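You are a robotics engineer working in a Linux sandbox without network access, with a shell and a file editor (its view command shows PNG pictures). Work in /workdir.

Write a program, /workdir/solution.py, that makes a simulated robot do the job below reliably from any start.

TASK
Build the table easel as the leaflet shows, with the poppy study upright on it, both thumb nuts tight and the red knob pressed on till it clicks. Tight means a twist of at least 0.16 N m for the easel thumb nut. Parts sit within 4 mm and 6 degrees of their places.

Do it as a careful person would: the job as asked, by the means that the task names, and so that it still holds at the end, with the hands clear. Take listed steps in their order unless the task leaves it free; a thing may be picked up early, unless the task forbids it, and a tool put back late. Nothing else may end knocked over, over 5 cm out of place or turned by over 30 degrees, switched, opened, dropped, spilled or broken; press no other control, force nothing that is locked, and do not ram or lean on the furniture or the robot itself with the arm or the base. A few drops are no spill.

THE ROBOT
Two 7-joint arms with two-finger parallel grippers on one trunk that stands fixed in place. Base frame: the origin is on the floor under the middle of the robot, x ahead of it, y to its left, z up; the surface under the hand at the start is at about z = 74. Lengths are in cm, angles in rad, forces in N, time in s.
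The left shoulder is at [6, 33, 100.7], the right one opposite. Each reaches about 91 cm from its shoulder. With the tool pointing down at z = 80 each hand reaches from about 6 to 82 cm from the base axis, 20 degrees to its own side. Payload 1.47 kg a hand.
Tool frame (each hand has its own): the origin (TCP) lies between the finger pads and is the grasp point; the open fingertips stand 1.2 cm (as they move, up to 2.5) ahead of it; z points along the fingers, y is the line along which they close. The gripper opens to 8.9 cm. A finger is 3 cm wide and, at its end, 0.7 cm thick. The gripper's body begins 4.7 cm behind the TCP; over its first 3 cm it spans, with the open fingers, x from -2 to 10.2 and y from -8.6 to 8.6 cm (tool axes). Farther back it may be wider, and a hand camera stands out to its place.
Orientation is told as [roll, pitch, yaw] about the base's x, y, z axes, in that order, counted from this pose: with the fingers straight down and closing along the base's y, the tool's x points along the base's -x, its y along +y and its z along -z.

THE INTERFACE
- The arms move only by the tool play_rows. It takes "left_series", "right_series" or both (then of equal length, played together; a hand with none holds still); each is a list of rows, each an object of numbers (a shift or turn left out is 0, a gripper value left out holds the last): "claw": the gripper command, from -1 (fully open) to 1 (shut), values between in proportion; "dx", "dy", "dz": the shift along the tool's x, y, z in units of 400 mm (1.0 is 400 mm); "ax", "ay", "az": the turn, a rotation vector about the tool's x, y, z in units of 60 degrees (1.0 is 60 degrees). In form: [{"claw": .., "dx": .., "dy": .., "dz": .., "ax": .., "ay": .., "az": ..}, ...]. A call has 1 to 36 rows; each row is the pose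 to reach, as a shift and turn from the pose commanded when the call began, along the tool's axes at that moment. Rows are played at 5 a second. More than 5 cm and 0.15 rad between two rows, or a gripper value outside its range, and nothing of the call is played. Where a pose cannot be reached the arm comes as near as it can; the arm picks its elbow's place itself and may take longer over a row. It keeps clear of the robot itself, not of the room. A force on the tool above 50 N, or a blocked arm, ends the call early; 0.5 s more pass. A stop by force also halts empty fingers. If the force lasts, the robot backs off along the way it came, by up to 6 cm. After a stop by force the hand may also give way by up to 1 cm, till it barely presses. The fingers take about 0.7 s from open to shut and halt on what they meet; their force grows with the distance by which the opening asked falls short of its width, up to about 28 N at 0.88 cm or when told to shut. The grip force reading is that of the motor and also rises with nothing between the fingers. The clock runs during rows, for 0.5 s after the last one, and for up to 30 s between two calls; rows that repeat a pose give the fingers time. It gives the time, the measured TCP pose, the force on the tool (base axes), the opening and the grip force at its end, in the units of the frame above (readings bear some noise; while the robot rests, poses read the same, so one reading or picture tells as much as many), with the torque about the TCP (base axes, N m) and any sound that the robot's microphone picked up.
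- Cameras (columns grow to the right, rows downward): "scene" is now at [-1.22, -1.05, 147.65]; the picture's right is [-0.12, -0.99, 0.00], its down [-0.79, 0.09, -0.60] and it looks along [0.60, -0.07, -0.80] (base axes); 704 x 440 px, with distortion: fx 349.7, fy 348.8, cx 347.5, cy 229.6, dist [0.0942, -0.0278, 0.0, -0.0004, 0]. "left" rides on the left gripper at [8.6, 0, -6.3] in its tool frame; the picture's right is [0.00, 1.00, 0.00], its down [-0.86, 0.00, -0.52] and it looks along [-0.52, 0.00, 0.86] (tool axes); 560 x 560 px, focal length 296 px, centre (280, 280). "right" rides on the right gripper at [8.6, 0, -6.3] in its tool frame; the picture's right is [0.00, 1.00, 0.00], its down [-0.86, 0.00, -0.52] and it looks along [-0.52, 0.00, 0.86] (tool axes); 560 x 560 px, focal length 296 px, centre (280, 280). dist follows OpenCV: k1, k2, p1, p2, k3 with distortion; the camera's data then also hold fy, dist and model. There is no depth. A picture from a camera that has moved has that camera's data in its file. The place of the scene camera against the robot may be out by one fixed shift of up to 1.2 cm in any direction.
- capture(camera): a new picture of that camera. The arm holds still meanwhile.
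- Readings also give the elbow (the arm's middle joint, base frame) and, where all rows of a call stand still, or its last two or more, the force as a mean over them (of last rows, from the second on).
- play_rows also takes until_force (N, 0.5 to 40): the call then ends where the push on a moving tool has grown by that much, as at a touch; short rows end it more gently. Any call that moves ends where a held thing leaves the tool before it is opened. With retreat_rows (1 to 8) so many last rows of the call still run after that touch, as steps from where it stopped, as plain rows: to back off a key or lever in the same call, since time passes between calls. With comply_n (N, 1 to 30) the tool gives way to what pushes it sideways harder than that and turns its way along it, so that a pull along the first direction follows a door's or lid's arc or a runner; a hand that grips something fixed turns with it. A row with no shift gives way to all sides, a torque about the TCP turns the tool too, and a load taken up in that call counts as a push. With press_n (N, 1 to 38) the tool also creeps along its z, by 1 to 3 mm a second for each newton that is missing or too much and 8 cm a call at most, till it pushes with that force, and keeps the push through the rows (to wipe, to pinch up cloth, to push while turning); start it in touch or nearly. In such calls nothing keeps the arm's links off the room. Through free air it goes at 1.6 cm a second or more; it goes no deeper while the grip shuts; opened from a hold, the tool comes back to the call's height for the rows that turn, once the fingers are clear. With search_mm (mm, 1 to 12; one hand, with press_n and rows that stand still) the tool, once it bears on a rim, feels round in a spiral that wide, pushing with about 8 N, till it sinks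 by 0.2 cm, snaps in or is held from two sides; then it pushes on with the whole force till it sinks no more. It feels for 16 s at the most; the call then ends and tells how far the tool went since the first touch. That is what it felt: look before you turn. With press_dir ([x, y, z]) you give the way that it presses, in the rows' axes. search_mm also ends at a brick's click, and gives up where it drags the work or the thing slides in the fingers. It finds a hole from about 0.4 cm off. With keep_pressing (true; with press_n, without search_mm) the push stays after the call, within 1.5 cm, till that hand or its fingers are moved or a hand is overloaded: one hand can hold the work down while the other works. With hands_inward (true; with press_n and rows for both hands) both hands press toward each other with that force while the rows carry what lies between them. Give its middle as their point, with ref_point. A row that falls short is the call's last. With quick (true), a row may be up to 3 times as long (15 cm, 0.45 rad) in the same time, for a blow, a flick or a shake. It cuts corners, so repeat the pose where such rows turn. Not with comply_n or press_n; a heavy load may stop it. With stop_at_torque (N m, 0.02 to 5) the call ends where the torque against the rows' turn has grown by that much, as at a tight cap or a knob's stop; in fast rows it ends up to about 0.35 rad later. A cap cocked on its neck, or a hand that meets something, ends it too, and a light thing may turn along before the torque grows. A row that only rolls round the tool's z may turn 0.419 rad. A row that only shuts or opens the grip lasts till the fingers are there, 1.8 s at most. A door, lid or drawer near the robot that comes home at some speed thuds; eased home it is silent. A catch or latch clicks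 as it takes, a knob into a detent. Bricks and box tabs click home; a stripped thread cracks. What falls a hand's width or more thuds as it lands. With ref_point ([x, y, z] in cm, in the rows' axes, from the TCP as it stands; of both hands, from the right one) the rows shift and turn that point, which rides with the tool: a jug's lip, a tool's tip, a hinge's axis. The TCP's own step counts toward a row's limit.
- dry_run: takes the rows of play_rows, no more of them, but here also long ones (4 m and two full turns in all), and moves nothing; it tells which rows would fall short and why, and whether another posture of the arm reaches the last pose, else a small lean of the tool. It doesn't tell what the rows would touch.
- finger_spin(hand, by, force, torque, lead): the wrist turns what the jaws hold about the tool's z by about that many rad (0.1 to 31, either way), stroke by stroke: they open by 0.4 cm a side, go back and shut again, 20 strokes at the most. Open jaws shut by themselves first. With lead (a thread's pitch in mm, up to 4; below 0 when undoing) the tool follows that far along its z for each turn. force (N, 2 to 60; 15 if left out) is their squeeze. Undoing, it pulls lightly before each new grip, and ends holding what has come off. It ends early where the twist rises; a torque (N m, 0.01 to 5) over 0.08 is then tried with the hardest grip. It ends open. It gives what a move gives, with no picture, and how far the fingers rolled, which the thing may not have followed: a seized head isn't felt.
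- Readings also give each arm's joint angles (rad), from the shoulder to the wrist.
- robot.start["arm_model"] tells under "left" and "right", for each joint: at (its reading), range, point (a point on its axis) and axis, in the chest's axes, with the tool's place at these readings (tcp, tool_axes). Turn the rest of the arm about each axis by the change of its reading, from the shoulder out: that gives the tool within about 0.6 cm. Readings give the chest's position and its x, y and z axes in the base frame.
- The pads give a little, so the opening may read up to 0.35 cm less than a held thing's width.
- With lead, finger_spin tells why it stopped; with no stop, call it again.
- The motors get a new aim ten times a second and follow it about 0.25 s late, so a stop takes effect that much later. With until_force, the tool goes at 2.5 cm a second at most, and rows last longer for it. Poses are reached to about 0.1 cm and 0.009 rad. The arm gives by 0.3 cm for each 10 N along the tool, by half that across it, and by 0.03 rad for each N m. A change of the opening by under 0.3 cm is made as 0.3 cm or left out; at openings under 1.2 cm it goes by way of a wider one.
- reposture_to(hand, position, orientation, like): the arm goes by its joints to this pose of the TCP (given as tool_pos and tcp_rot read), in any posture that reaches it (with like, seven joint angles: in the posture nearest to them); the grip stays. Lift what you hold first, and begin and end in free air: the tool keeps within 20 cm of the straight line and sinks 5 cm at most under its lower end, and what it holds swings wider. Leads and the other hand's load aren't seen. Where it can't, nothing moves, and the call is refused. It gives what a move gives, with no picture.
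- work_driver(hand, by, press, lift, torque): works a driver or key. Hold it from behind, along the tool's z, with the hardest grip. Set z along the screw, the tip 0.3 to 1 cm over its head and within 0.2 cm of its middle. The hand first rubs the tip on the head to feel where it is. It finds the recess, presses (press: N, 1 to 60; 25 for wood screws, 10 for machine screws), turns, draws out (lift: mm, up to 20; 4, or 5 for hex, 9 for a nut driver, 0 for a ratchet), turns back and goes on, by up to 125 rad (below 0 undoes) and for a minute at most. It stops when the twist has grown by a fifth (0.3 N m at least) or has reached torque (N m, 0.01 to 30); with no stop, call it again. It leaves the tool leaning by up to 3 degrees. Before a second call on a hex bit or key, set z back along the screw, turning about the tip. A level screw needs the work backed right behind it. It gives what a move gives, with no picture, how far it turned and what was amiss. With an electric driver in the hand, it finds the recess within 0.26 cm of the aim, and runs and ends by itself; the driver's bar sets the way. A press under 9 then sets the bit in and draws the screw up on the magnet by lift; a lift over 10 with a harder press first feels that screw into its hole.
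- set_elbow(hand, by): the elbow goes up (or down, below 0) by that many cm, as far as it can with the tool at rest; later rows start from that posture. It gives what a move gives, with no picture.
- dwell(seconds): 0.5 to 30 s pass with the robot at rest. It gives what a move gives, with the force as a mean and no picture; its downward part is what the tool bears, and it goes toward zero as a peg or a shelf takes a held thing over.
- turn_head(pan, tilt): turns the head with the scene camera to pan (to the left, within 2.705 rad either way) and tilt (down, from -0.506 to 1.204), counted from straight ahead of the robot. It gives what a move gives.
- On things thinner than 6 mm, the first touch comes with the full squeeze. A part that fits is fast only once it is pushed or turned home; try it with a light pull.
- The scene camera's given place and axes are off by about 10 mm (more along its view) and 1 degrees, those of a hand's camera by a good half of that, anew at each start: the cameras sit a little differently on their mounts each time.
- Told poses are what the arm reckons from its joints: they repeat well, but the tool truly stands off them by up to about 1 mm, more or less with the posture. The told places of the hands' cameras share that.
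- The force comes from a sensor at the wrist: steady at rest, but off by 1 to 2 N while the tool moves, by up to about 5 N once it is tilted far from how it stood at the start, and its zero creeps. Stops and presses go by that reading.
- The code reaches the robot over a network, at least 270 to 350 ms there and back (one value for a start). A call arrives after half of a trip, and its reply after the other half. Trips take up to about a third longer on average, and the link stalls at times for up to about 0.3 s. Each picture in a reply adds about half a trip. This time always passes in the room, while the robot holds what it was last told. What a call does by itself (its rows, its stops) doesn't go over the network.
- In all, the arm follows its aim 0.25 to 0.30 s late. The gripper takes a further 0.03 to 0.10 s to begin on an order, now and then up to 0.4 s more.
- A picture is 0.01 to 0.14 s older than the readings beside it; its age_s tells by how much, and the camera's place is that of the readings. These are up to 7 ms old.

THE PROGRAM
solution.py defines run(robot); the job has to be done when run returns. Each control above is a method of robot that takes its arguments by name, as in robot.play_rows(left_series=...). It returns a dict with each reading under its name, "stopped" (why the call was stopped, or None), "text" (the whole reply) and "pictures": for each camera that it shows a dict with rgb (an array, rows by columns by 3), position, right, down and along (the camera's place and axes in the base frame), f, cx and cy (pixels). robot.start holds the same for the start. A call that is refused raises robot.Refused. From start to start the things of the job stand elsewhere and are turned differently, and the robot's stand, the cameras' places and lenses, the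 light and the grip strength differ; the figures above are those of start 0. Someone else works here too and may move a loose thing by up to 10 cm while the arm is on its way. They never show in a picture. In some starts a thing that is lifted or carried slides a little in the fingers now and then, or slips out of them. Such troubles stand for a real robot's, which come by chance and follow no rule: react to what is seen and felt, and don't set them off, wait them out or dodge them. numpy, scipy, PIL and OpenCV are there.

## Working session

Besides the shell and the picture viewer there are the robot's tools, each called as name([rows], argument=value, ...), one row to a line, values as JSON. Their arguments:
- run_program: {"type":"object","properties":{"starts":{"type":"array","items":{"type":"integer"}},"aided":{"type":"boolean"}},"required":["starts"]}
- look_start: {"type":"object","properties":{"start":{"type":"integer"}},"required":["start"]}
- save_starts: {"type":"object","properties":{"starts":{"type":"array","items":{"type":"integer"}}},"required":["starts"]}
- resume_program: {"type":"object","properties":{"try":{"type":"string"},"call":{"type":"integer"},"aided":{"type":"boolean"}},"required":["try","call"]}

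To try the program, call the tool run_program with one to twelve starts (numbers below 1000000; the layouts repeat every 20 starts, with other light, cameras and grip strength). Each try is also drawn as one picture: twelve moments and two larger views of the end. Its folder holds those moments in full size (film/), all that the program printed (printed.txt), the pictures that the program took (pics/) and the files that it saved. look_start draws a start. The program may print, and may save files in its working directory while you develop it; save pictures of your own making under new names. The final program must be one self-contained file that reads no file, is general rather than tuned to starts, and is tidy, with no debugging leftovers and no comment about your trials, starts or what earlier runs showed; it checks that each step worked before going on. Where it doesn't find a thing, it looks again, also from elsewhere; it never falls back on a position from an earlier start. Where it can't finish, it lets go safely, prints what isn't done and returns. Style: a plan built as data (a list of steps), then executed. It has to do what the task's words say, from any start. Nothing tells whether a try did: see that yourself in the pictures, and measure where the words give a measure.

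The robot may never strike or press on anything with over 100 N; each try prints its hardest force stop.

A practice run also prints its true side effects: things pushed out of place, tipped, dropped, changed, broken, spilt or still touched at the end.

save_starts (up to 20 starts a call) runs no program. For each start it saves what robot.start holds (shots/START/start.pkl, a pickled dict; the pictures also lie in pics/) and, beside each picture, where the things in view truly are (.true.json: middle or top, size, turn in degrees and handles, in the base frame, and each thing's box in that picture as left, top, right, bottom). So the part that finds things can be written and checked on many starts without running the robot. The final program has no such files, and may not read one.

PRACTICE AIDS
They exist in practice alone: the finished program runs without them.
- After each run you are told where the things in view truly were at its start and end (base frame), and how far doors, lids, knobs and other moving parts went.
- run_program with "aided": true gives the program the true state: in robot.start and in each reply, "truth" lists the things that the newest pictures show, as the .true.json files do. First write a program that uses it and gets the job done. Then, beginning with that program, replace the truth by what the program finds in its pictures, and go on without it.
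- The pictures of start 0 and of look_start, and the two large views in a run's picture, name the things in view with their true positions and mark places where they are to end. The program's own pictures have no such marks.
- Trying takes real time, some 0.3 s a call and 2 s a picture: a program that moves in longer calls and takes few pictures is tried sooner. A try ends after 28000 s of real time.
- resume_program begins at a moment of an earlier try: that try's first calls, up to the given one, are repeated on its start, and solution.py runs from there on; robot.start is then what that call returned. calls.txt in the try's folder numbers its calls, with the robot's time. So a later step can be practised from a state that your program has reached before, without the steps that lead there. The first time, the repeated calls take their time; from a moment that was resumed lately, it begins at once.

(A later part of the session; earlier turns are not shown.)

```bash
cd /workdir; cat src/f_parts.py
```

```text
# ---------------------------------------------------------------------------- the parts

def base_shape():
    arc = [(11.5, 7.55), (11.37, 7.87), (11.05, 8.0)]
    half = arc + [(-x, y) for x, y in arc[::-1]]
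    shape = Shape().prism(half + [(-x, -y) for x, y in half], "z", 0, 2.8, ends=(False, True))
    for x in (-7.5, 7.5):
        shape.window(x, 2, 2.8, 0.84, 0.84).window(x, 5.05, 2.8, 0.54, 1.84)
    shape.ring((-7, -5, 2.8), Z, 2.27, hole=True).ring((7, -5, 2.8), Z, 1.87, hole=True)
    return shape.window(0, 2, 2.8, 1.04, 0.54).solid((-11.5, -8, 0), (11.5, 8, 2.8))


def upright_shape():
    shape = Shape().block((-0.8, -0.8, 0), (0.8, 0.8, 17.3)).rod(0.27, 17.3, 19.7, ends=(False, True))
    for side in (-Y, Y):
        shape.ring(0.8 * side + 5.6 * Z, side, 0.44, hole=True).mark("dark", side, 0.8 * side + 5.6 * Z)
    for side in (-X, X, -Y, Y):
        shape.mark("white", side, 18.2 * Z, 18.7 * Z, 19.2 * Z)
    return shape


def mast_shape():
    shape = Shape().block((-1, -0.5, 0), (1, 0.5, 23.6)).rod(0.3, 23.6, 24.4, ends=(False, True))
    for side in (-Y, Y):
        shape.mark("beech", side, 0.2 * side + 24.05 * Z)
    return shape


def study_shape():
    shape = Shape().block((-6.2, -0.25, 0), (6.2, 0.25, 13.8))
    return shape.mark("poppy", -Y, (-2, -0.25, 10), (-1, -0.25, 9), (2.5, -0.25, 7))


def brace_shape():
    outline = [(-1.55, 0), (2, 0), (2, 2.4), (-1, 4.8), (-2, 4.8), (-2, 2.05), (-1.55, 2.05)]
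    shape = Shape().prism(outline, "x", -0.5, 0.5)
    shape.solid((-0.5, -1.55, 0), (0.5, 2, 2.4)).solid((-0.5, -2, 2.05), (0.5, -1, 4.8))
    slope = Boxes.of(((-0.5, 0, -1.8), (0.5, 3.84, 0))).at(shift(0, -1, 4.8) @ turn(X, -0.6747))
    shape.hull += slope
    shape.core += slope.grown(-0.04)
    return shape


def ledge_shape():
    outline = [(-2.55, 0), (2.55, 0), (2.55, 1.4), (-0.75, 1.4), (-0.75, 2.2), (-1.25, 2.2),
               (-1.25, 1.4), (-2.05, 1.4), (-2.05, 2.2), (-2.55, 2.2)]
    shape = Shape().prism(outline, "x", -10, 10).solid((-10, -2.55, 0), (10, 2.55, 1.4))
    shape.solid((-10, -2.55, 1.3), (10, -2.05, 2.2)).solid((-10, -1.25, 1.3), (10, -0.75, 2.2))
    for z, side in ((0, -1), (1.4, 1)):
        for x, half in ((-7.5, (0.88, 0.88)), (0, (1.09, 0.59)), (7.5, (0.88, 0.88))):
            shape.window(x, 0.95, z, *half, side)
    return shape


def rail_shape():
    shape = Shape().block((-9.2, -1.2, 0), (9.2, 1.2, 1.2))
    for z, side in ((0, -1), (1.2, 1)):
        shape.window(0, 0, z, 1.09, 0.59, side)
        shape.ring((-7.5, 0, z), side * Z, 0.38, hole=True).ring((7.5, 0, z), side * Z, 0.38, hole=True)
    return shape


def clamp_shape():
    outline = [(-1.85, 0), (-1.3, 0), (-1.3, 0.6), (1.15, 0.6), (1.15, 0), (1.85, 0), (1.85, 1.8),
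               (-1.85, 1.8)]
    shape = Shape().prism(outline, "x", -2.6, 2.6).solid((-2.6, -1.85, 0.6), (2.6, 1.85, 1.8))
    shape.solid((-2.6, -1.85, 0), (2.6, -1.3, 0.7)).solid((-2.6, 1.15, 0), (2.6, 1.85, 0.7))
    shape.mark("dark", Z, (0, 0.6, 1.8)).mark("beech", Z, (0, -0.6, 1.8))
    return shape.window(0, 0.5, 1.8, 1.06, 0.56).window(0, 0.5, 0.6, 1.06, 0.56, -1)


def disc_shape(radius, height, bore):
    shape = Shape().rod(radius, 0, height)
    for side, level in ((-Z, 0 * Z), (Z, height * Z)):
        shape.ring(level, side, bore, hole=True)
    return shape


def cup_shape(radius, height, inner):
    return Shape().rod(radius, 0, height).ring((0, 0, height), Z, inner, hole=True)


def knob_shape():
    shape = Shape().rod(0.87, 0, 0.8, ends=(True, False)).rod(1.08, 1.2, 1.8, ends=(False, False))
    shape.ring((0, 0, 1.75), Z, 1.07, faces=((0.7, 0.7), (0, 1)))
    shape.ring((0, 0, 1.2), -Z, 1.05, faces=((0.6, 0.8), (0, 1)))
    return shape.solid((-0.55, -0.55, 0), (0.55, 0.55, 2.2))


def tray_shape():
    shape = Shape().block((-7.4, -3, 0), (7.4, 3, 0.6))
    for x in (-5.7, -1.9):
        shape.solid((x - 0.7, -0.55, 0.6), (x + 0.7, 2.3, 1.6))
    for x in (1.9, 5.7):
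        shape.block((x - 0.5, -2, 0.6), (x + 0.5, 2, 1.5))
    return shape


def leaflet_shape():
    slope = shift(0, 0, 0.5) @ turn(X, -0.495)
    shape = Shape().line((-21, 0, 0.5), (21, 0, 0.5), -Y, -Y)
    for x in (-21, 21):
        shape.line((x, 0, 0.5), moved(slope, (x, 0, 20)), Z - Y, Z - Y)
    shape.hull = Boxes.of(((-21.2, 0, 0), (21.2, 2, 31))).at(slope) + Boxes.of(((-21.2, 0, 0), (21.2, 15, 1)))
    shape.core = shape.hull.grown(-0.4)
    return shape


@dataclass(eq=False)
class Grip:
    """The tool's pose in a part's frame, the part's width there, and how unwelcome the grip is."""
    T: np.ndarray
    width: float
    cost: float
    play: float = 0.7


def grips(points, pointing, cameras, width, leans, cost=0.0, play=0.7, corner=False):
    """Grips whose fingertips reach as deep as a point, with the camera on one of the given sides.

    leans maps each lean about the line of closing to its cost; below 0 the hand leans toward the
    camera. With corner, a leaning fingertip has its leading corner near the point.
    """
    found = []
    for point, camera, (lean, extra) in itertools.product(points, cameras, leans.items()):
        square = pose(point, np.column_stack([camera, np.cross(pointing, camera), pointing]))
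        tip = shift(corner * 0.7 * np.sign(lean), 0, -TIP_CORNER * abs(np.sin(lean)))
        T = square @ tip @ turn(Y, lean) @ shift(0, 0, -finger_reach(width))
        found.append(Grip(T, width, cost + extra, play))
    return found


@dataclass(eq=False)
class Kind:
    """A sort of thing: its look, its grips, the ways in which it can lie (the usual one first),
    and either the turns that change nothing about it or the axis about which it is round."""
    name: str
    shape: Shape
    colour: str
    grips: list = ()
    lies: tuple = (SAME,)
    turns: tuple = (SAME,)
    axis: np.ndarray = None
    keep_level: bool = False

    def __post_init__(self):
        self.rests = []
        for T in self.lies:
            corners = self.shape.body.at(T).corners().reshape(-1, 3)
            middle = (corners.min(0) + corners.max(0)) / 2
            self.rests.append(shift(-middle[0], -middle[1], -corners[:, 2].min()) @ T)
        if self.axis is not None:
            self.turns = [T @ turn(self.axis, k * PI / 8) for T in self.turns for k in range(16)]


HALF_TURN = (SAME, turn(Z, PI))
ON_BACK, ON_SIDE, OVER = turn(X, -PI / 2), turn(Y, PI / 2), turn(Y, PI)
FAR = {0.55: 6, 0.8: 6.5, 1.0: 7}    # leans that serve only to fetch a thing from far off
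POSTS = {-0.26: 0, -0.1: 0.6, -0.45: 1.0}

KINDS = {kind.name: kind for kind in (
    Kind("base", base_shape(), "beech", (
        grips([(-7, -7.3, 1.5)], -Z, (X, -X), 1.4, {0: 0, 0.25: 1}, play=1.1)
        + grips([(-10.05, -5, 1.5)], -Z, (Y, -Y), 2.9, {0: 0, 0.25: 1}, play=1.1)
        + grips([(9.77, 5.05, 1.5), (-9.77, 5.05, 1.5)], -Z, (Y, -Y), 3.46, {0: 1.5}, play=0.21))),
    Kind("leaflet", leaflet_shape(), "white"),
    Kind("tray", tray_shape(), "walnut"),
    Kind("stand", Shape().block((-6.9, -3, 0), (6.9, 3, 3.3)), "walnut"),
    Kind("study", study_shape(), "white",
         grips([(-3.5, 0, 12.1), (3.5, 0, 12.1)], -Z, (X, -X), 0.5, {0: 0, 0.3: 0.4, -0.3: 0.6}),
         (ON_BACK,)),
    Kind("ledge", ledge_shape(), "beech", (
        grips([(x, -1.65, 1.52) for x in (-2, 0, 2)], -Z, (X, -X), 1.8, {0: 0}, play=0.45)
        + grips([(x, 0, 0.2) for x in (-3, 0, 3)], -Z, (X, -X), 5.1, {0: 1, 0.3: 1.5, -0.3: 1.5})
        + grips([(0, 0, 2.0)], Z, (X, -X), 5.1, {0: 6}))),
    Kind("rail", rail_shape(), "beech",
         grips([(-3.75, 0, 0.2), (3.75, 0, 0.2)], -Z, (X,), 2.4, {0: 0, 0.25: 0.5, -0.25: 0.7}),
         turns=HALF_TURN + tuple(shift(0, 0, 1.2) @ OVER @ T for T in HALF_TURN)),
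    Kind("upright", upright_shape(), "beech", (
        grips([(0, 0.6, 9), (0, 0.6, 11)], Y, (Z,), 1.6, POSTS)
        + grips([(0.6, 0, 9)], X, (Z,), 1.6, POSTS, cost=1)
        + grips([(0, 0.6, 9)], Y, (Z, -Z), 1.6, {0: 6, 0.5: 6.5})),
        (ON_BACK, ON_SIDE @ ON_BACK), HALF_TURN),
    Kind("mast", mast_shape(), "walnut", (
        grips([(0, 0.35, 11.5), (0, 0.35, 13.5)], Y, (Z,), 2.0, POSTS)
        + grips([(0, 0.35, 12)], Y, (Z, -Z), 2.0, {0: 6, 0.4: 6.5})), (ON_BACK,), HALF_TURN),
    Kind("clamp", clamp_shape(), "beech", (
        grips([(0, 0, 0.75)], -Z, (Y, -Y), 5.2, {0: 0.3, 0.3: 0.8, -0.3: 0.8})
        + grips([(0, 0, 0.2)], -Z, (X, -X), 3.7, {0: 0, 0.3: 0.5, -0.3: 0.5, **FAR})
        + grips([(0, 0, 0.2)], -Z, (Y, -Y), 5.2, FAR))),
    Kind("brace", brace_shape(), "walnut", (
        grips([(0, -0.1, 2.3)], -Z, (Y,), 1.0, {-0.46: 0, -0.62: 0.4})
        + grips([(0, -0.1, 2.3)], -Z, (-Y,), 1.0, {0.46: 1.5, 0.7: 0.8})
        + grips([(0, 0, 1.5)], -Z, (Y, -Y), 1.0, {0: 6, **FAR})),
        (SAME, ON_SIDE, inv(ON_SIDE))),
    Kind("pot", cup_shape(2.18, 5.0, 1.94), "clay",
         grips([(0, 0, 2.3)], -Z, (X,), 4.4, {0.35: 0, 0.6: 0.3, -0.35: 0.5, 0: 0.5}),
         axis=Z, keep_level=True),
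    Kind("beaker", cup_shape(1.77, 6.2, 1.53), "green",
         grips([(0, 0, 3.0)], -Z, (X,), 3.6, {0.35: 0, 0.6: 0.3, -0.35: 0.5, 0: 0.5}),
         axis=Z, keep_level=True),
    Kind("knob", knob_shape(), "red",
         grips([(0, 0, 0.7)], -Z, (X,), 2.2, {0: 0}, corner=True)
         + grips([(0, 0, 0.3)], -Z, (X,), 2.2, FAR, corner=True), axis=Z),
    Kind("nut", disc_shape(1.16, 1.3, 0.3), "brass",
         grips([(0, 0, 0.25)], -Z, (X,), 2.35, {0: 0, **FAR}, corner=True),
         turns=(SAME, shift(0, 0, 1.3) @ OVER), axis=Z),
    Kind("washer", disc_shape(1.0, 0.3, 0.34), "white",
         grips([(0, 0, -0.2)], -Z, (X,), 2.0, {0: 0}, play=0.4)
         + grips([(0, 0, 0.08)], -Z, (X,), 2.0, {0: 3}, play=0.4), axis=Z),
    Kind("pin", Shape().rod(0.4, -2.6, 2.6, axis=Y), "brass",
         grips([(0, -2.35, -1.25)], -Z, (-Y,), 0.8, {-0.44: 0}, play=0.5)
         + grips([(0, -2.45, -0.3)], -Z, (-Y,), 0.8, {0: 6}, play=0.5),
         turns=HALF_TURN, axis=Y))}
```

```bash
cd /workdir; cat src/g_scene.py src/h_motion.py
```

```text
# ---------------------------------------------------------------------------- the scene

class Chart:
    """Pictures laid onto a level plane over the table: rows along x, columns along y."""
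    CELL, ORIGIN, SIZE = 0.3, np.array([12.0, -78.0]), (340, 430)

    def __init__(self, views, colour, height, known):
        to_world = np.array([[0, self.CELL, self.ORIGIN[0]], [self.CELL, 0, self.ORIGIN[1]],
                             [0, 0, TABLE + height], [0, 0, 1]])
        total = np.zeros(self.SIZE + (2,), np.float32)
        for view in views:
            clear = view.clear_of(view.robot + known)
            lens = np.array([[view.f, 0, view.centre[0]], [0, view.f, view.centre[1]], [0, 0, 1]])
            total += cv2.warpPerspective(
                np.float32(np.dstack([view.shows(colour) * clear, clear])),
                lens @ inv(view.T)[:3] @ to_world, self.SIZE[::-1],
                flags=cv2.INTER_LINEAR | cv2.WARP_INVERSE_MAP)
        self.seen = total[..., 1] > 0.5
        self.share = total[..., 0] / (total[..., 1] + 0.2)

    @classmethod
    def cells(cls, points):
        return np.int32(np.round((np.asarray(points)[..., :2] - cls.ORIGIN) / cls.CELL))

    @classmethod
    def stamp(cls, boxes, reach):
        """The boxes' footprint, in a square of cells about the origin."""
        mask = np.zeros((2 * reach + 1,) * 2, np.uint8)
        for corners in boxes.corners():
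            points = np.int32(np.round((corners[:, 1::-1] / cls.CELL + reach) * 8))
            cv2.fillConvexPoly(mask, cv2.convexHull(points), 1, shift=3)
        return mask

    def matches(self, boxes, turn_of_symmetry, allowed, count):
        """The likeliest poses of a footprint that has this colour inside and another round it."""
        radius = np.linalg.norm(boxes.corners()[..., :2], axis=2).max()
        yaws = np.arange(0, turn_of_symmetry, max(min(0.9 / radius, 0.26), 0.08))
        scores, stamps = [], [self.stamp(boxes.at(turn(Z, yaw)), int(radius / self.CELL) + 6)
                              for yaw in yaws]
        for inside in stamps:
            rim = (cv2.dilate(inside, np.ones((9, 9))) - cv2.dilate(inside, np.ones((3, 3))))
            scores.append(cv2.filter2D(self.share, -1, np.float32(inside / inside.sum()
                                                                  - rim / rim.sum())))
        best, which = np.max(scores, 0) * allowed, np.argmax(scores, 0)
        found = []
        while len(found) < count and best.max() > max([0.2] + [0.6 * f[1] for f in found]):
            cell = np.unravel_index(best.argmax(), best.shape)
            x, y = self.ORIGIN + self.CELL * np.array(cell)
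            found.append((shift(x, y, TABLE) @ turn(Z, yaws[which[cell]]), best[cell]))
            taken = np.argwhere(ndimage.binary_dilation(stamps[which[cell]], iterations=4))
            taken = np.clip(taken + cell - len(stamps[0]) // 2, 0, np.array(self.SIZE) - 1)
            best[tuple(taken.T)] = 0
        return found


class Thing:
    """One thing. Its guess is the pose of a pivot on its carrier (a hand, the base or, with
    None, the room), and the offset leads from that pivot to the thing's own frame."""

    def __init__(self, kind):
        self.kind, self.shape = kind, kind.shape
        self.carrier, self.guess, self.offset = None, None, SAME
        self.seat = None

    @property
    def chain(self):
        return (self.carrier.chain if self.carrier else []) + [self.guess, self.offset]

    @property
    def local(self):
        return self.guess.T @ self.offset

    @property
    def T(self):
        return resolve(self.chain)[0]

    def set(self, local, carrier=None, pivot=None):
        """Without a pivot it gets a level one under its middle."""
        if pivot is None:
            boxes = self.shape.body.at(local)
            foot = (boxes.middle - boxes.extent())[:, 2].min()
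            pivot = shift(*boxes.middle[0, :2], foot)
        self.carrier, self.guess, self.offset = carrier, Guess(pivot), inv(pivot) @ local

    def doubt(self, wide=1.0):
        """Opens the guess to a new fit, as far as the thing can have moved where it is."""
        if isinstance(self.carrier, Arm):
            self.guess.doubt((0.1 * wide, 0.07, 0.1 * wide), (0.015, 0.03 * wide, 0.015),
                             (1, 0, 1, 0, 1, 0))
        elif self.carrier:
            self.guess.doubt((0.05 * wide, 0.05 * wide, 0.08 * wide), 0.015 * wide, 0.7)
        else:
            swing = min(0.2 / self.shape.body.half[0].max(), 0.08)
            self.guess.doubt((0.15 * wide, 0.15 * wide, 0.04), (0.003, 0.003, swing * wide),
                             (1, 1, 0, 0, 0, 1))


class Scene:
    """What is known about the table and the things on it."""
    STOCK = ("base", "leaflet", "stand", "study", "tray", "pin", "pin", "washer", "washer", "ledge",
             "rail", "upright", "upright", "mast", "clamp", "brace", "brace", "pot", "beaker",
             "knob", "nut", "nut")
    RIDERS = dict(stand=[("study", shift(0, 0, 0.6))],
                  tray=[("pin", shift(-5.7, 0, 2)), ("pin", shift(-1.9, 0, 2)),
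                        ("washer", shift(1.9, 0, 1.5)), ("washer", shift(5.7, 0, 1.5))])

    def __init__(self):
        self.things = [Thing(KINDS[name]) for name in self.STOCK]
        self.base = self.things[0]
        self.top = np.ones(Chart.SIZE, bool)
        self.bare = np.zeros(Chart.SIZE, bool)
        self.near_edge = 15.0

    def room(self):
        """The table, the wall behind it, the robot's own stand and the clutter on the far left."""
        edge = self.near_edge
        return Boxes.of(((edge - 1, -78, 60), (120, 130, TABLE)), ((edge + 70, -99, 60), (130, 130, 200)),
                        ((-12, -50, 60), (15, 50, 76)), ((-10, -9, 60), (6, 9, 160)),
                        ((edge + 35, 50, 60), (120, 130, 102)), ((-50, -140, 60), (130, -90, 200)))

    def loose(self):
        """The parts that are not yet built in."""
        return [t for t in self.known() if t.kind.grips and t is not self.base and not t.carrier]

    def every(self, name):
        return [t for t in self.things if t.kind.name == name]

    def known(self, without=()):
        return [t for t in self.things if t.guess and t not in without]

    def boxes(self, without=(), which="hull"):
        return Boxes.join(getattr(t.shape, which).at(t.T) for t in self.known(without))

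    def sightings(self, thing, views):
        cores = self.boxes([thing], "core")
        return [Sighting(view, thing.shape, thing.chain, view.robot + cores) for view in views]

    def measure(self, views, things, wide=1.0):
        """Fits the things to the views, the first within wider bounds; tells for each the share
        of its edges that were found. With two views the hands' poses are adjusted as well."""
        for thing in things:
            thing.doubt(wide if thing is things[0] else 1.0)
        drifts = [view.chain[1] for view in views] if len(views) > 1 else []
        seen = [self.sightings(thing, views) for thing in things]
        rough = [(g, 4 * g.cov) for g in drifts] + [(t.guess, t.guess.cov) for t in things[::-1]]
        fit(sum(seen, []), [t.guess for t in things] + drifts, rough)
        LOG("measured", [(t.kind.name, [len(x) for x in s], round(support(s), 2)) for t, s in zip(things, seen)], SHOW(views, sum(seen, [])))
        return [support(s) for s in seen]

    def chart_table(self, views):
        """Finds the table top and the room on it that nothing unknown takes up."""
        chart = Chart(views, "table", 0, self.boxes().grown(0.5))
        bare = chart.share > 0.35
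        rows = np.flatnonzero(bare.sum(1) > 0.5 * chart.seen.sum(1) + 20)
        self.near_edge = Chart.ORIGIN[0] + Chart.CELL * rows[0]
        depth = slice(rows[0], rows[0] + int(70 / Chart.CELL))
        columns = np.flatnonzero(bare[depth].sum(0) > 0.4 * chart.seen[depth].sum(0) + 10)
        self.top = np.zeros(Chart.SIZE, bool)
        self.top[depth, columns[0]:columns[-1] + 1] = True
        self.bare = self.top & ndimage.binary_closing(bare | ~chart.seen, iterations=2)

    def candidates(self, kind, rest, views):
        """Rough level poses of a kind of thing, each with its likeness, among no known things."""
        if kind.name == "leaflet":
            x, y = np.indices(Chart.SIZE) * Chart.CELL + Chart.ORIGIN[:, None, None]
            behind = (abs(x - self.base.T[0, 3] - 16) < 12) & (abs(y - self.base.T[1, 3]) < 20)
            askew = turn(Z, -PI / 2 - 0.3)
            foot = Boxes.of(((-21, 0, 0), (21, 3, 1))).at(askew)
            return [(T @ askew @ inv(rest), 1.0) for T, _ in
                    Chart(views, kind.colour, 0, Boxes()).matches(foot, 0.61, behind, 1)]
        boxes = kind.shape.body.at(rest)
        height = (boxes.middle + boxes.extent())[:, 2].max()
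        chart = Chart(views, kind.colour, 0.6 * height, self.boxes().grown(0.3))
        if kind.axis is not None and abs(rest[2, :3] @ kind.axis) > 0.9:
            return chart.matches(boxes, 0.01, self.top, 3)
        spins = 2 if boxes.extent()[:, :2].max() > 2.4 else 8
        return [(T @ turn(Z, 2 * PI * k / spins), likeness)
                for T, likeness in chart.matches(boxes, PI, self.top, 3) for k in range(spins)]

    def find(self, thing, views, ways=1):
        """Looks for a thing all over the table, lying in one of its first so many ways."""
        kind, best = thing.kind, (0.95, None, SAME)
        thing.guess, thing.carrier = None, None
        cores = self.boxes(which="core")
        group = [(kind.shape, SAME)] + [(KINDS[name].shape, offset)
                                        for name, offset in self.RIDERS.get(kind.name, [])]
        for rest in kind.rests[:ways]:
            size = kind.shape.body.at(rest).extent().max(0)[:2]
            for T, likeness in self.candidates(kind, rest, views):
                guess = Guess(T, (*(0.4 + 0.03 * size), 0.02),
                              (0.002, 0.002, min(0.5 / size.max(), 0.2)))
                seen = [Sighting(view, shape, [guess, rest @ offset], view.robot + cores)
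                        for view in views for shape, offset in group]
                fit(seen, [guess], [(guess, guess.cov)])
                score = support(seen) + 0.6 * likeness + 0.4 * (marked(seen) - 0.5)
                LOG("     ", kind.name, T[:2, 3], round(np.degrees(yaw_of(T))), likeness, support(seen), marked(seen))
                best = max(best, (score, guess, rest), key=lambda entry: entry[0])
        _, thing.guess, thing.offset = best
        return thing.guess is not None

    def calibrate(self, views):
        """Finds the base and, from its several views, how the cameras sit on the hands."""
        mounts = list({view.chain[-1]: None for view in views})
        start, best = [(m.T, m.cov) for m in mounts], (0.75, None, None)
        wide = Guess(cm=0.9, rad=(0.012, 0.012, 0.04)).cov
        for T, _ in self.candidates(self.base.kind, SAME, views)[:2]:
            for mount, (M, cov) in zip(mounts, start):
                mount.T, mount.home, mount.cov = M, M, cov
            self.base.guess = Guess(T, (1, 1, 0.02), (0.001, 0.001, 0.06))
            seen = [s for s in self.sightings(self.base, views) if len(s) > 40]
            slack = [Guess(cm=0.06, rad=0.002) for _ in seen]
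            for s, guess in zip(seen, slack):
                s.chain = s.chain + [guess]
            fit(seen, [self.base.guess] + mounts + slack, [(guess, wide) for guess in slack])
            LOG("base", support(seen), [round(support([s]), 2) for s in seen])
            best = max(best, (support(seen), self.base.guess, [m.T for m in mounts]),
                       key=lambda entry: entry[0])
        _, self.base.guess, fitted = best
        for k, mount in enumerate(mounts):
            mount.T, mount.cov = (fitted[k], start[k][1] / 9) if fitted else start[k]
            mount.home = mount.T
        return fitted is not None

    def refine(self, views):
        """Adjusts the cameras and the larger wooden things to each other."""
        things = [t for t in self.known() if t.kind.colour in ("beech", "walnut")]
        for thing in things:
            thing.guess.doubt((0.2, 0.2, 0.01), (0.001, 0.001, 0.02))
        links = {link: None for view in views for link in view.chain if isinstance(link, Guess)}
        fit([s for t in things for s in self.sightings(t, views)],
            [t.guess for t in things] + list(links), reaches=(2.5, 1.8))

    def take_stock(self, views):
        """Looks for every thing whose place is not known."""
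        for thing in self.things:
            if not thing.guess and self.find(thing, views):
                for name, offset in self.RIDERS.get(thing.kind.name, []):
                    next(t for t in self.every(name) if not t.guess).set(thing.T @ offset)


# ---------------------------------------------------------------------------- planning moves

@dataclass(eq=False)
class Stance:
    """How an arm meets a part: the tool's pose there, and its pose and posture on the approach."""
    arm: Arm
    grip: Grip
    T: np.ndarray
    hover: np.ndarray
    q: np.ndarray
    cost: float
    tag: int = 0

    def sweep(self):
        """The room that the arm takes from the approach to the part."""
        linkage, way = self.arm.linkage, self.hover[:3, 3] - self.T[:3, 3]
        q = np.vstack([self.q, linkage.follow(self.q[None], self.T[None])[0]])
        hand = hand_boxes(self.grip.width + 2 * self.grip.play)
        return linkage.links(q) + hand.at(along(self.T, way, np.linspace(0, 1, 4)))


def seconds(q, other):
    """About how long an arm takes between two postures."""
    return abs(q - other).max(-1) / 0.75


class Mover:
    """Plans and makes the arms' moves through free air."""

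    def __init__(self, robot, scene):
        self.scene = scene
        self.arms = [Arm(robot, "left"), Arm(robot, "right")]
        self.feet = Boxes.join(Boxes.of(((-8, -8, -27), (8, 8, 8))).at(pose(arm.linkage.shoulder))
                               for arm in self.arms)
        self.random = np.random.default_rng(1)

    def other(self, arm):
        return self.arms[arm is self.arms[0]]

    def obstacles(self, arm):
        return self.scene.room() + self.scene.boxes([arm.load])

    def postures(self, arm, tools, obstacles, way=None):
        """The easiest clear posture for each tool pose, and its cost: infinite if there is none.
        With a way, the posture is that for the pose shifted by it, and must lead back."""
        best, costs = np.zeros((len(tools), 7)), np.full(len(tools), np.inf)
        if not len(tools):
            return best, costs
        linkage = arm.linkage
        index, q = linkage.solve(tools)
        cost = np.zeros(len(index))
        for share in (0, 0.5, 1) if len(index) and way is not None else [0] * bool(len(index)):
            if share:
                q, reached = linkage.follow(q, along(tools[index], way, [share])[:, 0], 5)
                cost[~reached] = np.inf
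            room = linkage.links(q).clearance(obstacles, 3).reshape(-1, 4).min(1)
            cost += np.where(room > 1, 0.05 * (3 - room), np.inf)
            cost += linkage.strain(q)[0] / (1 if way is None else 3)
        cost += 0.08 * seconds(q, arm.joints)
        for k in np.argsort(-cost):
            best[index[k]], costs[index[k]] = q[k], cost[k]
        return best, costs

    def stances(self, wishes, parts, way, without):
        """Stances for the wishes (arm, grip) on a part at any of its poses, coming from way.
        Each is tagged with the index of its pose."""
        room, things = self.scene.room() + self.feet, self.scene.boxes(without)
        shares = np.linspace(0, 1, int(np.linalg.norm(way) / 2.5) + 2)
        clear = {}
        for grip in {grip: None for _, grip in wishes}:
            hand = hand_boxes(grip.width + 2 * grip.play)
            tools = np.reshape(parts, (-1, 4, 4)) @ grip.T
            tags = np.flatnonzero((tools[:, 2, 2] < 0.05) & (hand.at(tools).clearance(room, 0.2)
                                  .reshape(len(tools), -1).min(1) > 0.05))
            gaps = hand.at(along(tools[tags], way, shares)).clearance(things, 1.3)
            gaps = gaps.reshape(len(tags), len(shares), len(hand)).min(2)
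            clear[grip] = [(tag, tools[tag], grip.cost + 1.5 * max(0.7 - gap.min(), 0))
                           for tag, gap in zip(tags, gaps) if gap.min() > 0.08 and gap[-1] > 0.6]
        found = []
        for arm in self.arms:
            options = [(grip, *entry) for who, grip in wishes if who is arm for entry in clear[grip]]
            q, costs = self.postures(arm, np.array([o[2] for o in options]),
                                     self.scene.room() + things, way)
            found += [Stance(arm, grip, T, pose(way) @ T, q[k], cost + costs[k], tag)
                      for k, (grip, tag, T, cost) in enumerate(options) if costs[k] < np.inf]
        return sorted(found, key=lambda stance: stance.cost)

    def gaps(self, arm, q, obstacles):
        """Tool poses for the postures, and the least gap between arm and obstacles in each."""
        tools = arm.linkage.forward(q)[0]
        hand = arm.hand().at(tools).clearance(obstacles + self.feet, 3.5)
        links = arm.linkage.links(q).clearance(obstacles, 3.5)
        return tools, np.minimum(hand.reshape(len(q), -1).min(1), links.reshape(len(q), -1).min(1))

    def passable(self, arm, a, b, obstacles):
        """Whether the joints can go straight from one posture to another."""
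        tools, gaps = self.gaps(arm, np.linspace(a, b, int(abs(b - a).max() / 0.05) + 3), obstacles)
        p = tools[:, :3, 3]
        gone = np.r_[0, np.cumsum(np.linalg.norm(np.diff(p, axis=0), axis=1))]
        needed = np.minimum(gaps[0] + 0.15 * gone, gaps[-1] + 0.15 * (gone[-1] - gone)) - 0.4
        stray = np.linalg.norm(p - np.linspace(p[0], p[-1], len(p)), axis=1).max()
        tilted = arm.load and arm.load.kind.keep_level and (tools @ arm.load.local)[:, 2, 2].min() < 0.9
        return ((gaps > np.clip(needed, 0.2, 3.2)).all() and stray < 18 and not tilted
                and p[:, 2].min() > min(p[0, 2], p[-1, 2]) - 4)

    def raised(self, arm, q):
        """The posture, and the same with the hand higher up or drawn in."""
        T = arm.linkage.forward(q[None])[0][0]
        inward = unit((arm.linkage.shoulder - T[:3, 3]) * (1, 1, 0))
        ways = [7 * Z, 15 * Z + 4 * inward, 24 * Z + 12 * inward, 4 * Z - 12 * T[:3, 2]]
        goals = np.array([pose(way) @ T for way in ways])
        others, reached = arm.linkage.follow(np.tile(q, (len(goals), 1)), goals, 10)
        return [q] + list(others[reached])

    def route(self, arm, q, obstacles):
        """The quickest clear list of postures that leads to q, or None."""
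        starts, ends = self.raised(arm, arm.joints), self.raised(arm, q)
        high = [np.r_[(arm.joints[0] + q[0]) / 2, lean, 0, elbow, 0, elbow - lean, roll]
                for lean, elbow in ((-0.25, 1.8), (-0.7, 1.3))
                for roll in ((arm.joints[6] + q[6]) / 2, arm.joints[6], q[6])]
        nodes = starts + ends + high
        first, last = range(len(starts)), range(len(starts), len(starts) + len(ends))
        routes = [list(dict.fromkeys([0, a, *middle, b, last[0]])) for a in first for b in last
                  for middle in [[]] + [[k] for k in range(last[-1] + 1, len(nodes))]]
        routes.sort(key=lambda r: sum(1.2 + seconds(nodes[a], nodes[b]) for a, b in zip(r, r[1:])))
        roomy = self.gaps(arm, np.array(nodes), obstacles)[1] > 2
        roomy[[0, last[0]]] = True
        passable = functools.cache(lambda a, b: self.passable(arm, nodes[a], nodes[b], obstacles))
        for route in routes:
            if roomy[route].all() and all(passable(a, b) for a, b in zip(route, route[1:])):
                return [nodes[k] for k in route[1:]]
        return None

    def travel(self, arm, goal, q, needed=None):
        """Takes the tool to the goal in posture q. The other arm makes way unless it holds a part;
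        needed is further room that it must not take up."""
        other = self.other(arm)
        self.withdraw(arm)
        self.spread(arm)
        taken = other.boxes()
        blocked = (arm.linkage.links(q[None]) + arm.hand().at(goal) + (needed or Boxes())).touch(taken, 2.5)
        route = None if blocked else self.route(arm, q, self.obstacles(arm) + taken)
        if route is None and not other.load:
            self.retire(other)
            route = self.route(arm, q, self.obstacles(arm) + other.boxes())
        if route is None:
            raise Trouble(f"there is no clear way for the {arm.side} arm")
        for stop in route[:-1]:
            arm.swing(arm.linkage.forward(stop[None])[0][0], stop)
        arm.swing(goal, q)
        self.spread(arm)

    def spread(self, arm):
        """Opens an empty hand wide, out of its camera's way, where there is room."""
        obstacles = self.obstacles(arm) + self.other(arm).boxes()
        if not arm.load and not hand_boxes(WIDE_OPEN).at(arm.tool).touch(obstacles, 0.8):
            arm.set_fingers(WIDE_OPEN)

    def retire(self, arm):
        """Takes an arm out of the way, to its own side."""
        self.withdraw(arm)
        spot = pose((32, np.sign(arm.linkage.shoulder[1]) * 44, 108), DOWN)
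        tools = np.array([spot @ turn(Z, k * PI / 6) for k in range(12)])
        obstacles = self.obstacles(arm) + self.other(arm).boxes()
        if gap(pose(spot[:3, 3]), pose(arm.tool[:3, 3]))[0] > 3:
            q, costs = self.postures(arm, tools, obstacles)
            best = np.argmin(costs + 0.3 * seconds(q, arm.joints))
            route = self.route(arm, q[best], obstacles) if costs[best] < np.inf else None
            if route is None:
                raise Trouble(f"the {arm.side} arm cannot make way")
            for stop in route:
                arm.swing(arm.linkage.forward(stop[None])[0][0], stop)

    def withdraw(self, arm, wanted=0.5):
        """Backs the hand out in a straight line, if it stands close to anything."""
        obstacles = self.obstacles(arm) + self.other(arm).boxes()
        now = arm.hand().at(arm.tool).clearance(obstacles).min()
        if now >= wanted:
            return
        back, inward = -arm.tool[:3, 2], unit((arm.linkage.shoulder - arm.tool[:3, 3]) * (1, 1, 0))
        lengths, options = np.arange(1.0, 21.0), []
        for rank, way in enumerate(unit([back, Z, back + Z, back + 0.5 * inward, Z + inward, inward])):
            tools = along(arm.tool, way, lengths)
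            q, reached = arm.linkage.follow(np.tile(arm.joints, (len(tools), 1)), tools, 8)
            gaps = arm.hand().at(tools).clearance(obstacles).reshape(len(tools), -1).min(1)
            links = arm.linkage.links(q).clearance(obstacles).reshape(len(tools), -1).min(1)
            worst = np.minimum.accumulate(np.where(reached, np.minimum(gaps, links), -9))
            merit = np.minimum(gaps, 2.2) + 8 * np.minimum(worst - min(now, 0.25), 0)
            options += zip(merit - 0.03 * lengths - 0.1 * rank, tools)
        arm.move(max(options, key=lambda option: option[0])[1], step=2.5)

    def viewpoint(self, arm, point, taken, flaw, reach=(15, 25), heights=(0.25, 1.15)):
        """A tool pose and posture from which the arm's camera sees a point, with the arm clear of
        the taken room. flaw(tool) rates what the picture would lack."""
        n, random = 500, self.random
        bearing, height = random.uniform(-PI, PI, n), random.uniform(*heights, n)
        out = np.column_stack([np.cos(bearing) * np.cos(height), np.sin(bearing) * np.cos(height),
                               np.sin(height)])
        sight = unit(random.normal(size=(n, 3)) * 0.12 - out)
        right = unit(np.cross(random.normal(size=(n, 3)) * 0.8 - Z, sight))
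        cameras = np.tile(SAME, (n, 1, 1))
        cameras[:, :3] = np.stack([right, np.cross(sight, right), sight,
                                   point + out * random.uniform(*reach, (n, 1))], 2)
        tools = np.vstack([[arm.tool], cameras @ inv(CAMERA)])
        obstacles = self.obstacles(arm) + taken
        gaps = arm.hand().at(tools).clearance(obstacles + self.feet, 2.5)
        clear = (gaps.reshape(len(tools), -1).min(1) > 2.2) & (tools[:, 2, 2] < 0.1)
        here = clear[0] and not arm.linkage.links(arm.joints[None]).touch(obstacles, 1.5)
        tools = tools[1:][clear[1:]][:160]
        q, costs = self.postures(arm, tools, obstacles + taken.grown(1.5))
        costs += 0.3 + 0.05 * seconds(q, arm.joints)
        options = [(costs[k] + flaw(tools[k]), tools[k], q[k])
                   for k in np.argsort(costs)[:30] if costs[k] < np.inf]
        options += [(flaw(arm.tool), arm.tool, None)] * bool(here)
        LOG("viewpoints", len(tools), len(options), np.sort([o[0] for o in options])[:3])
        return [option[1:] for option in sorted(options, key=lambda option: option[0])]

    def take_viewpoint(self, arm, *arguments, **options):
        for tool, q in self.viewpoint(arm, *arguments, **options)[:6]:
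            try:
                if q is not None:
                    self.travel(arm, tool, q)
                return True
            except Trouble as trouble:
                LOG("viewpoint failed:", trouble)
                if arm.reply["stopped"]:
                    raise
        return False
```

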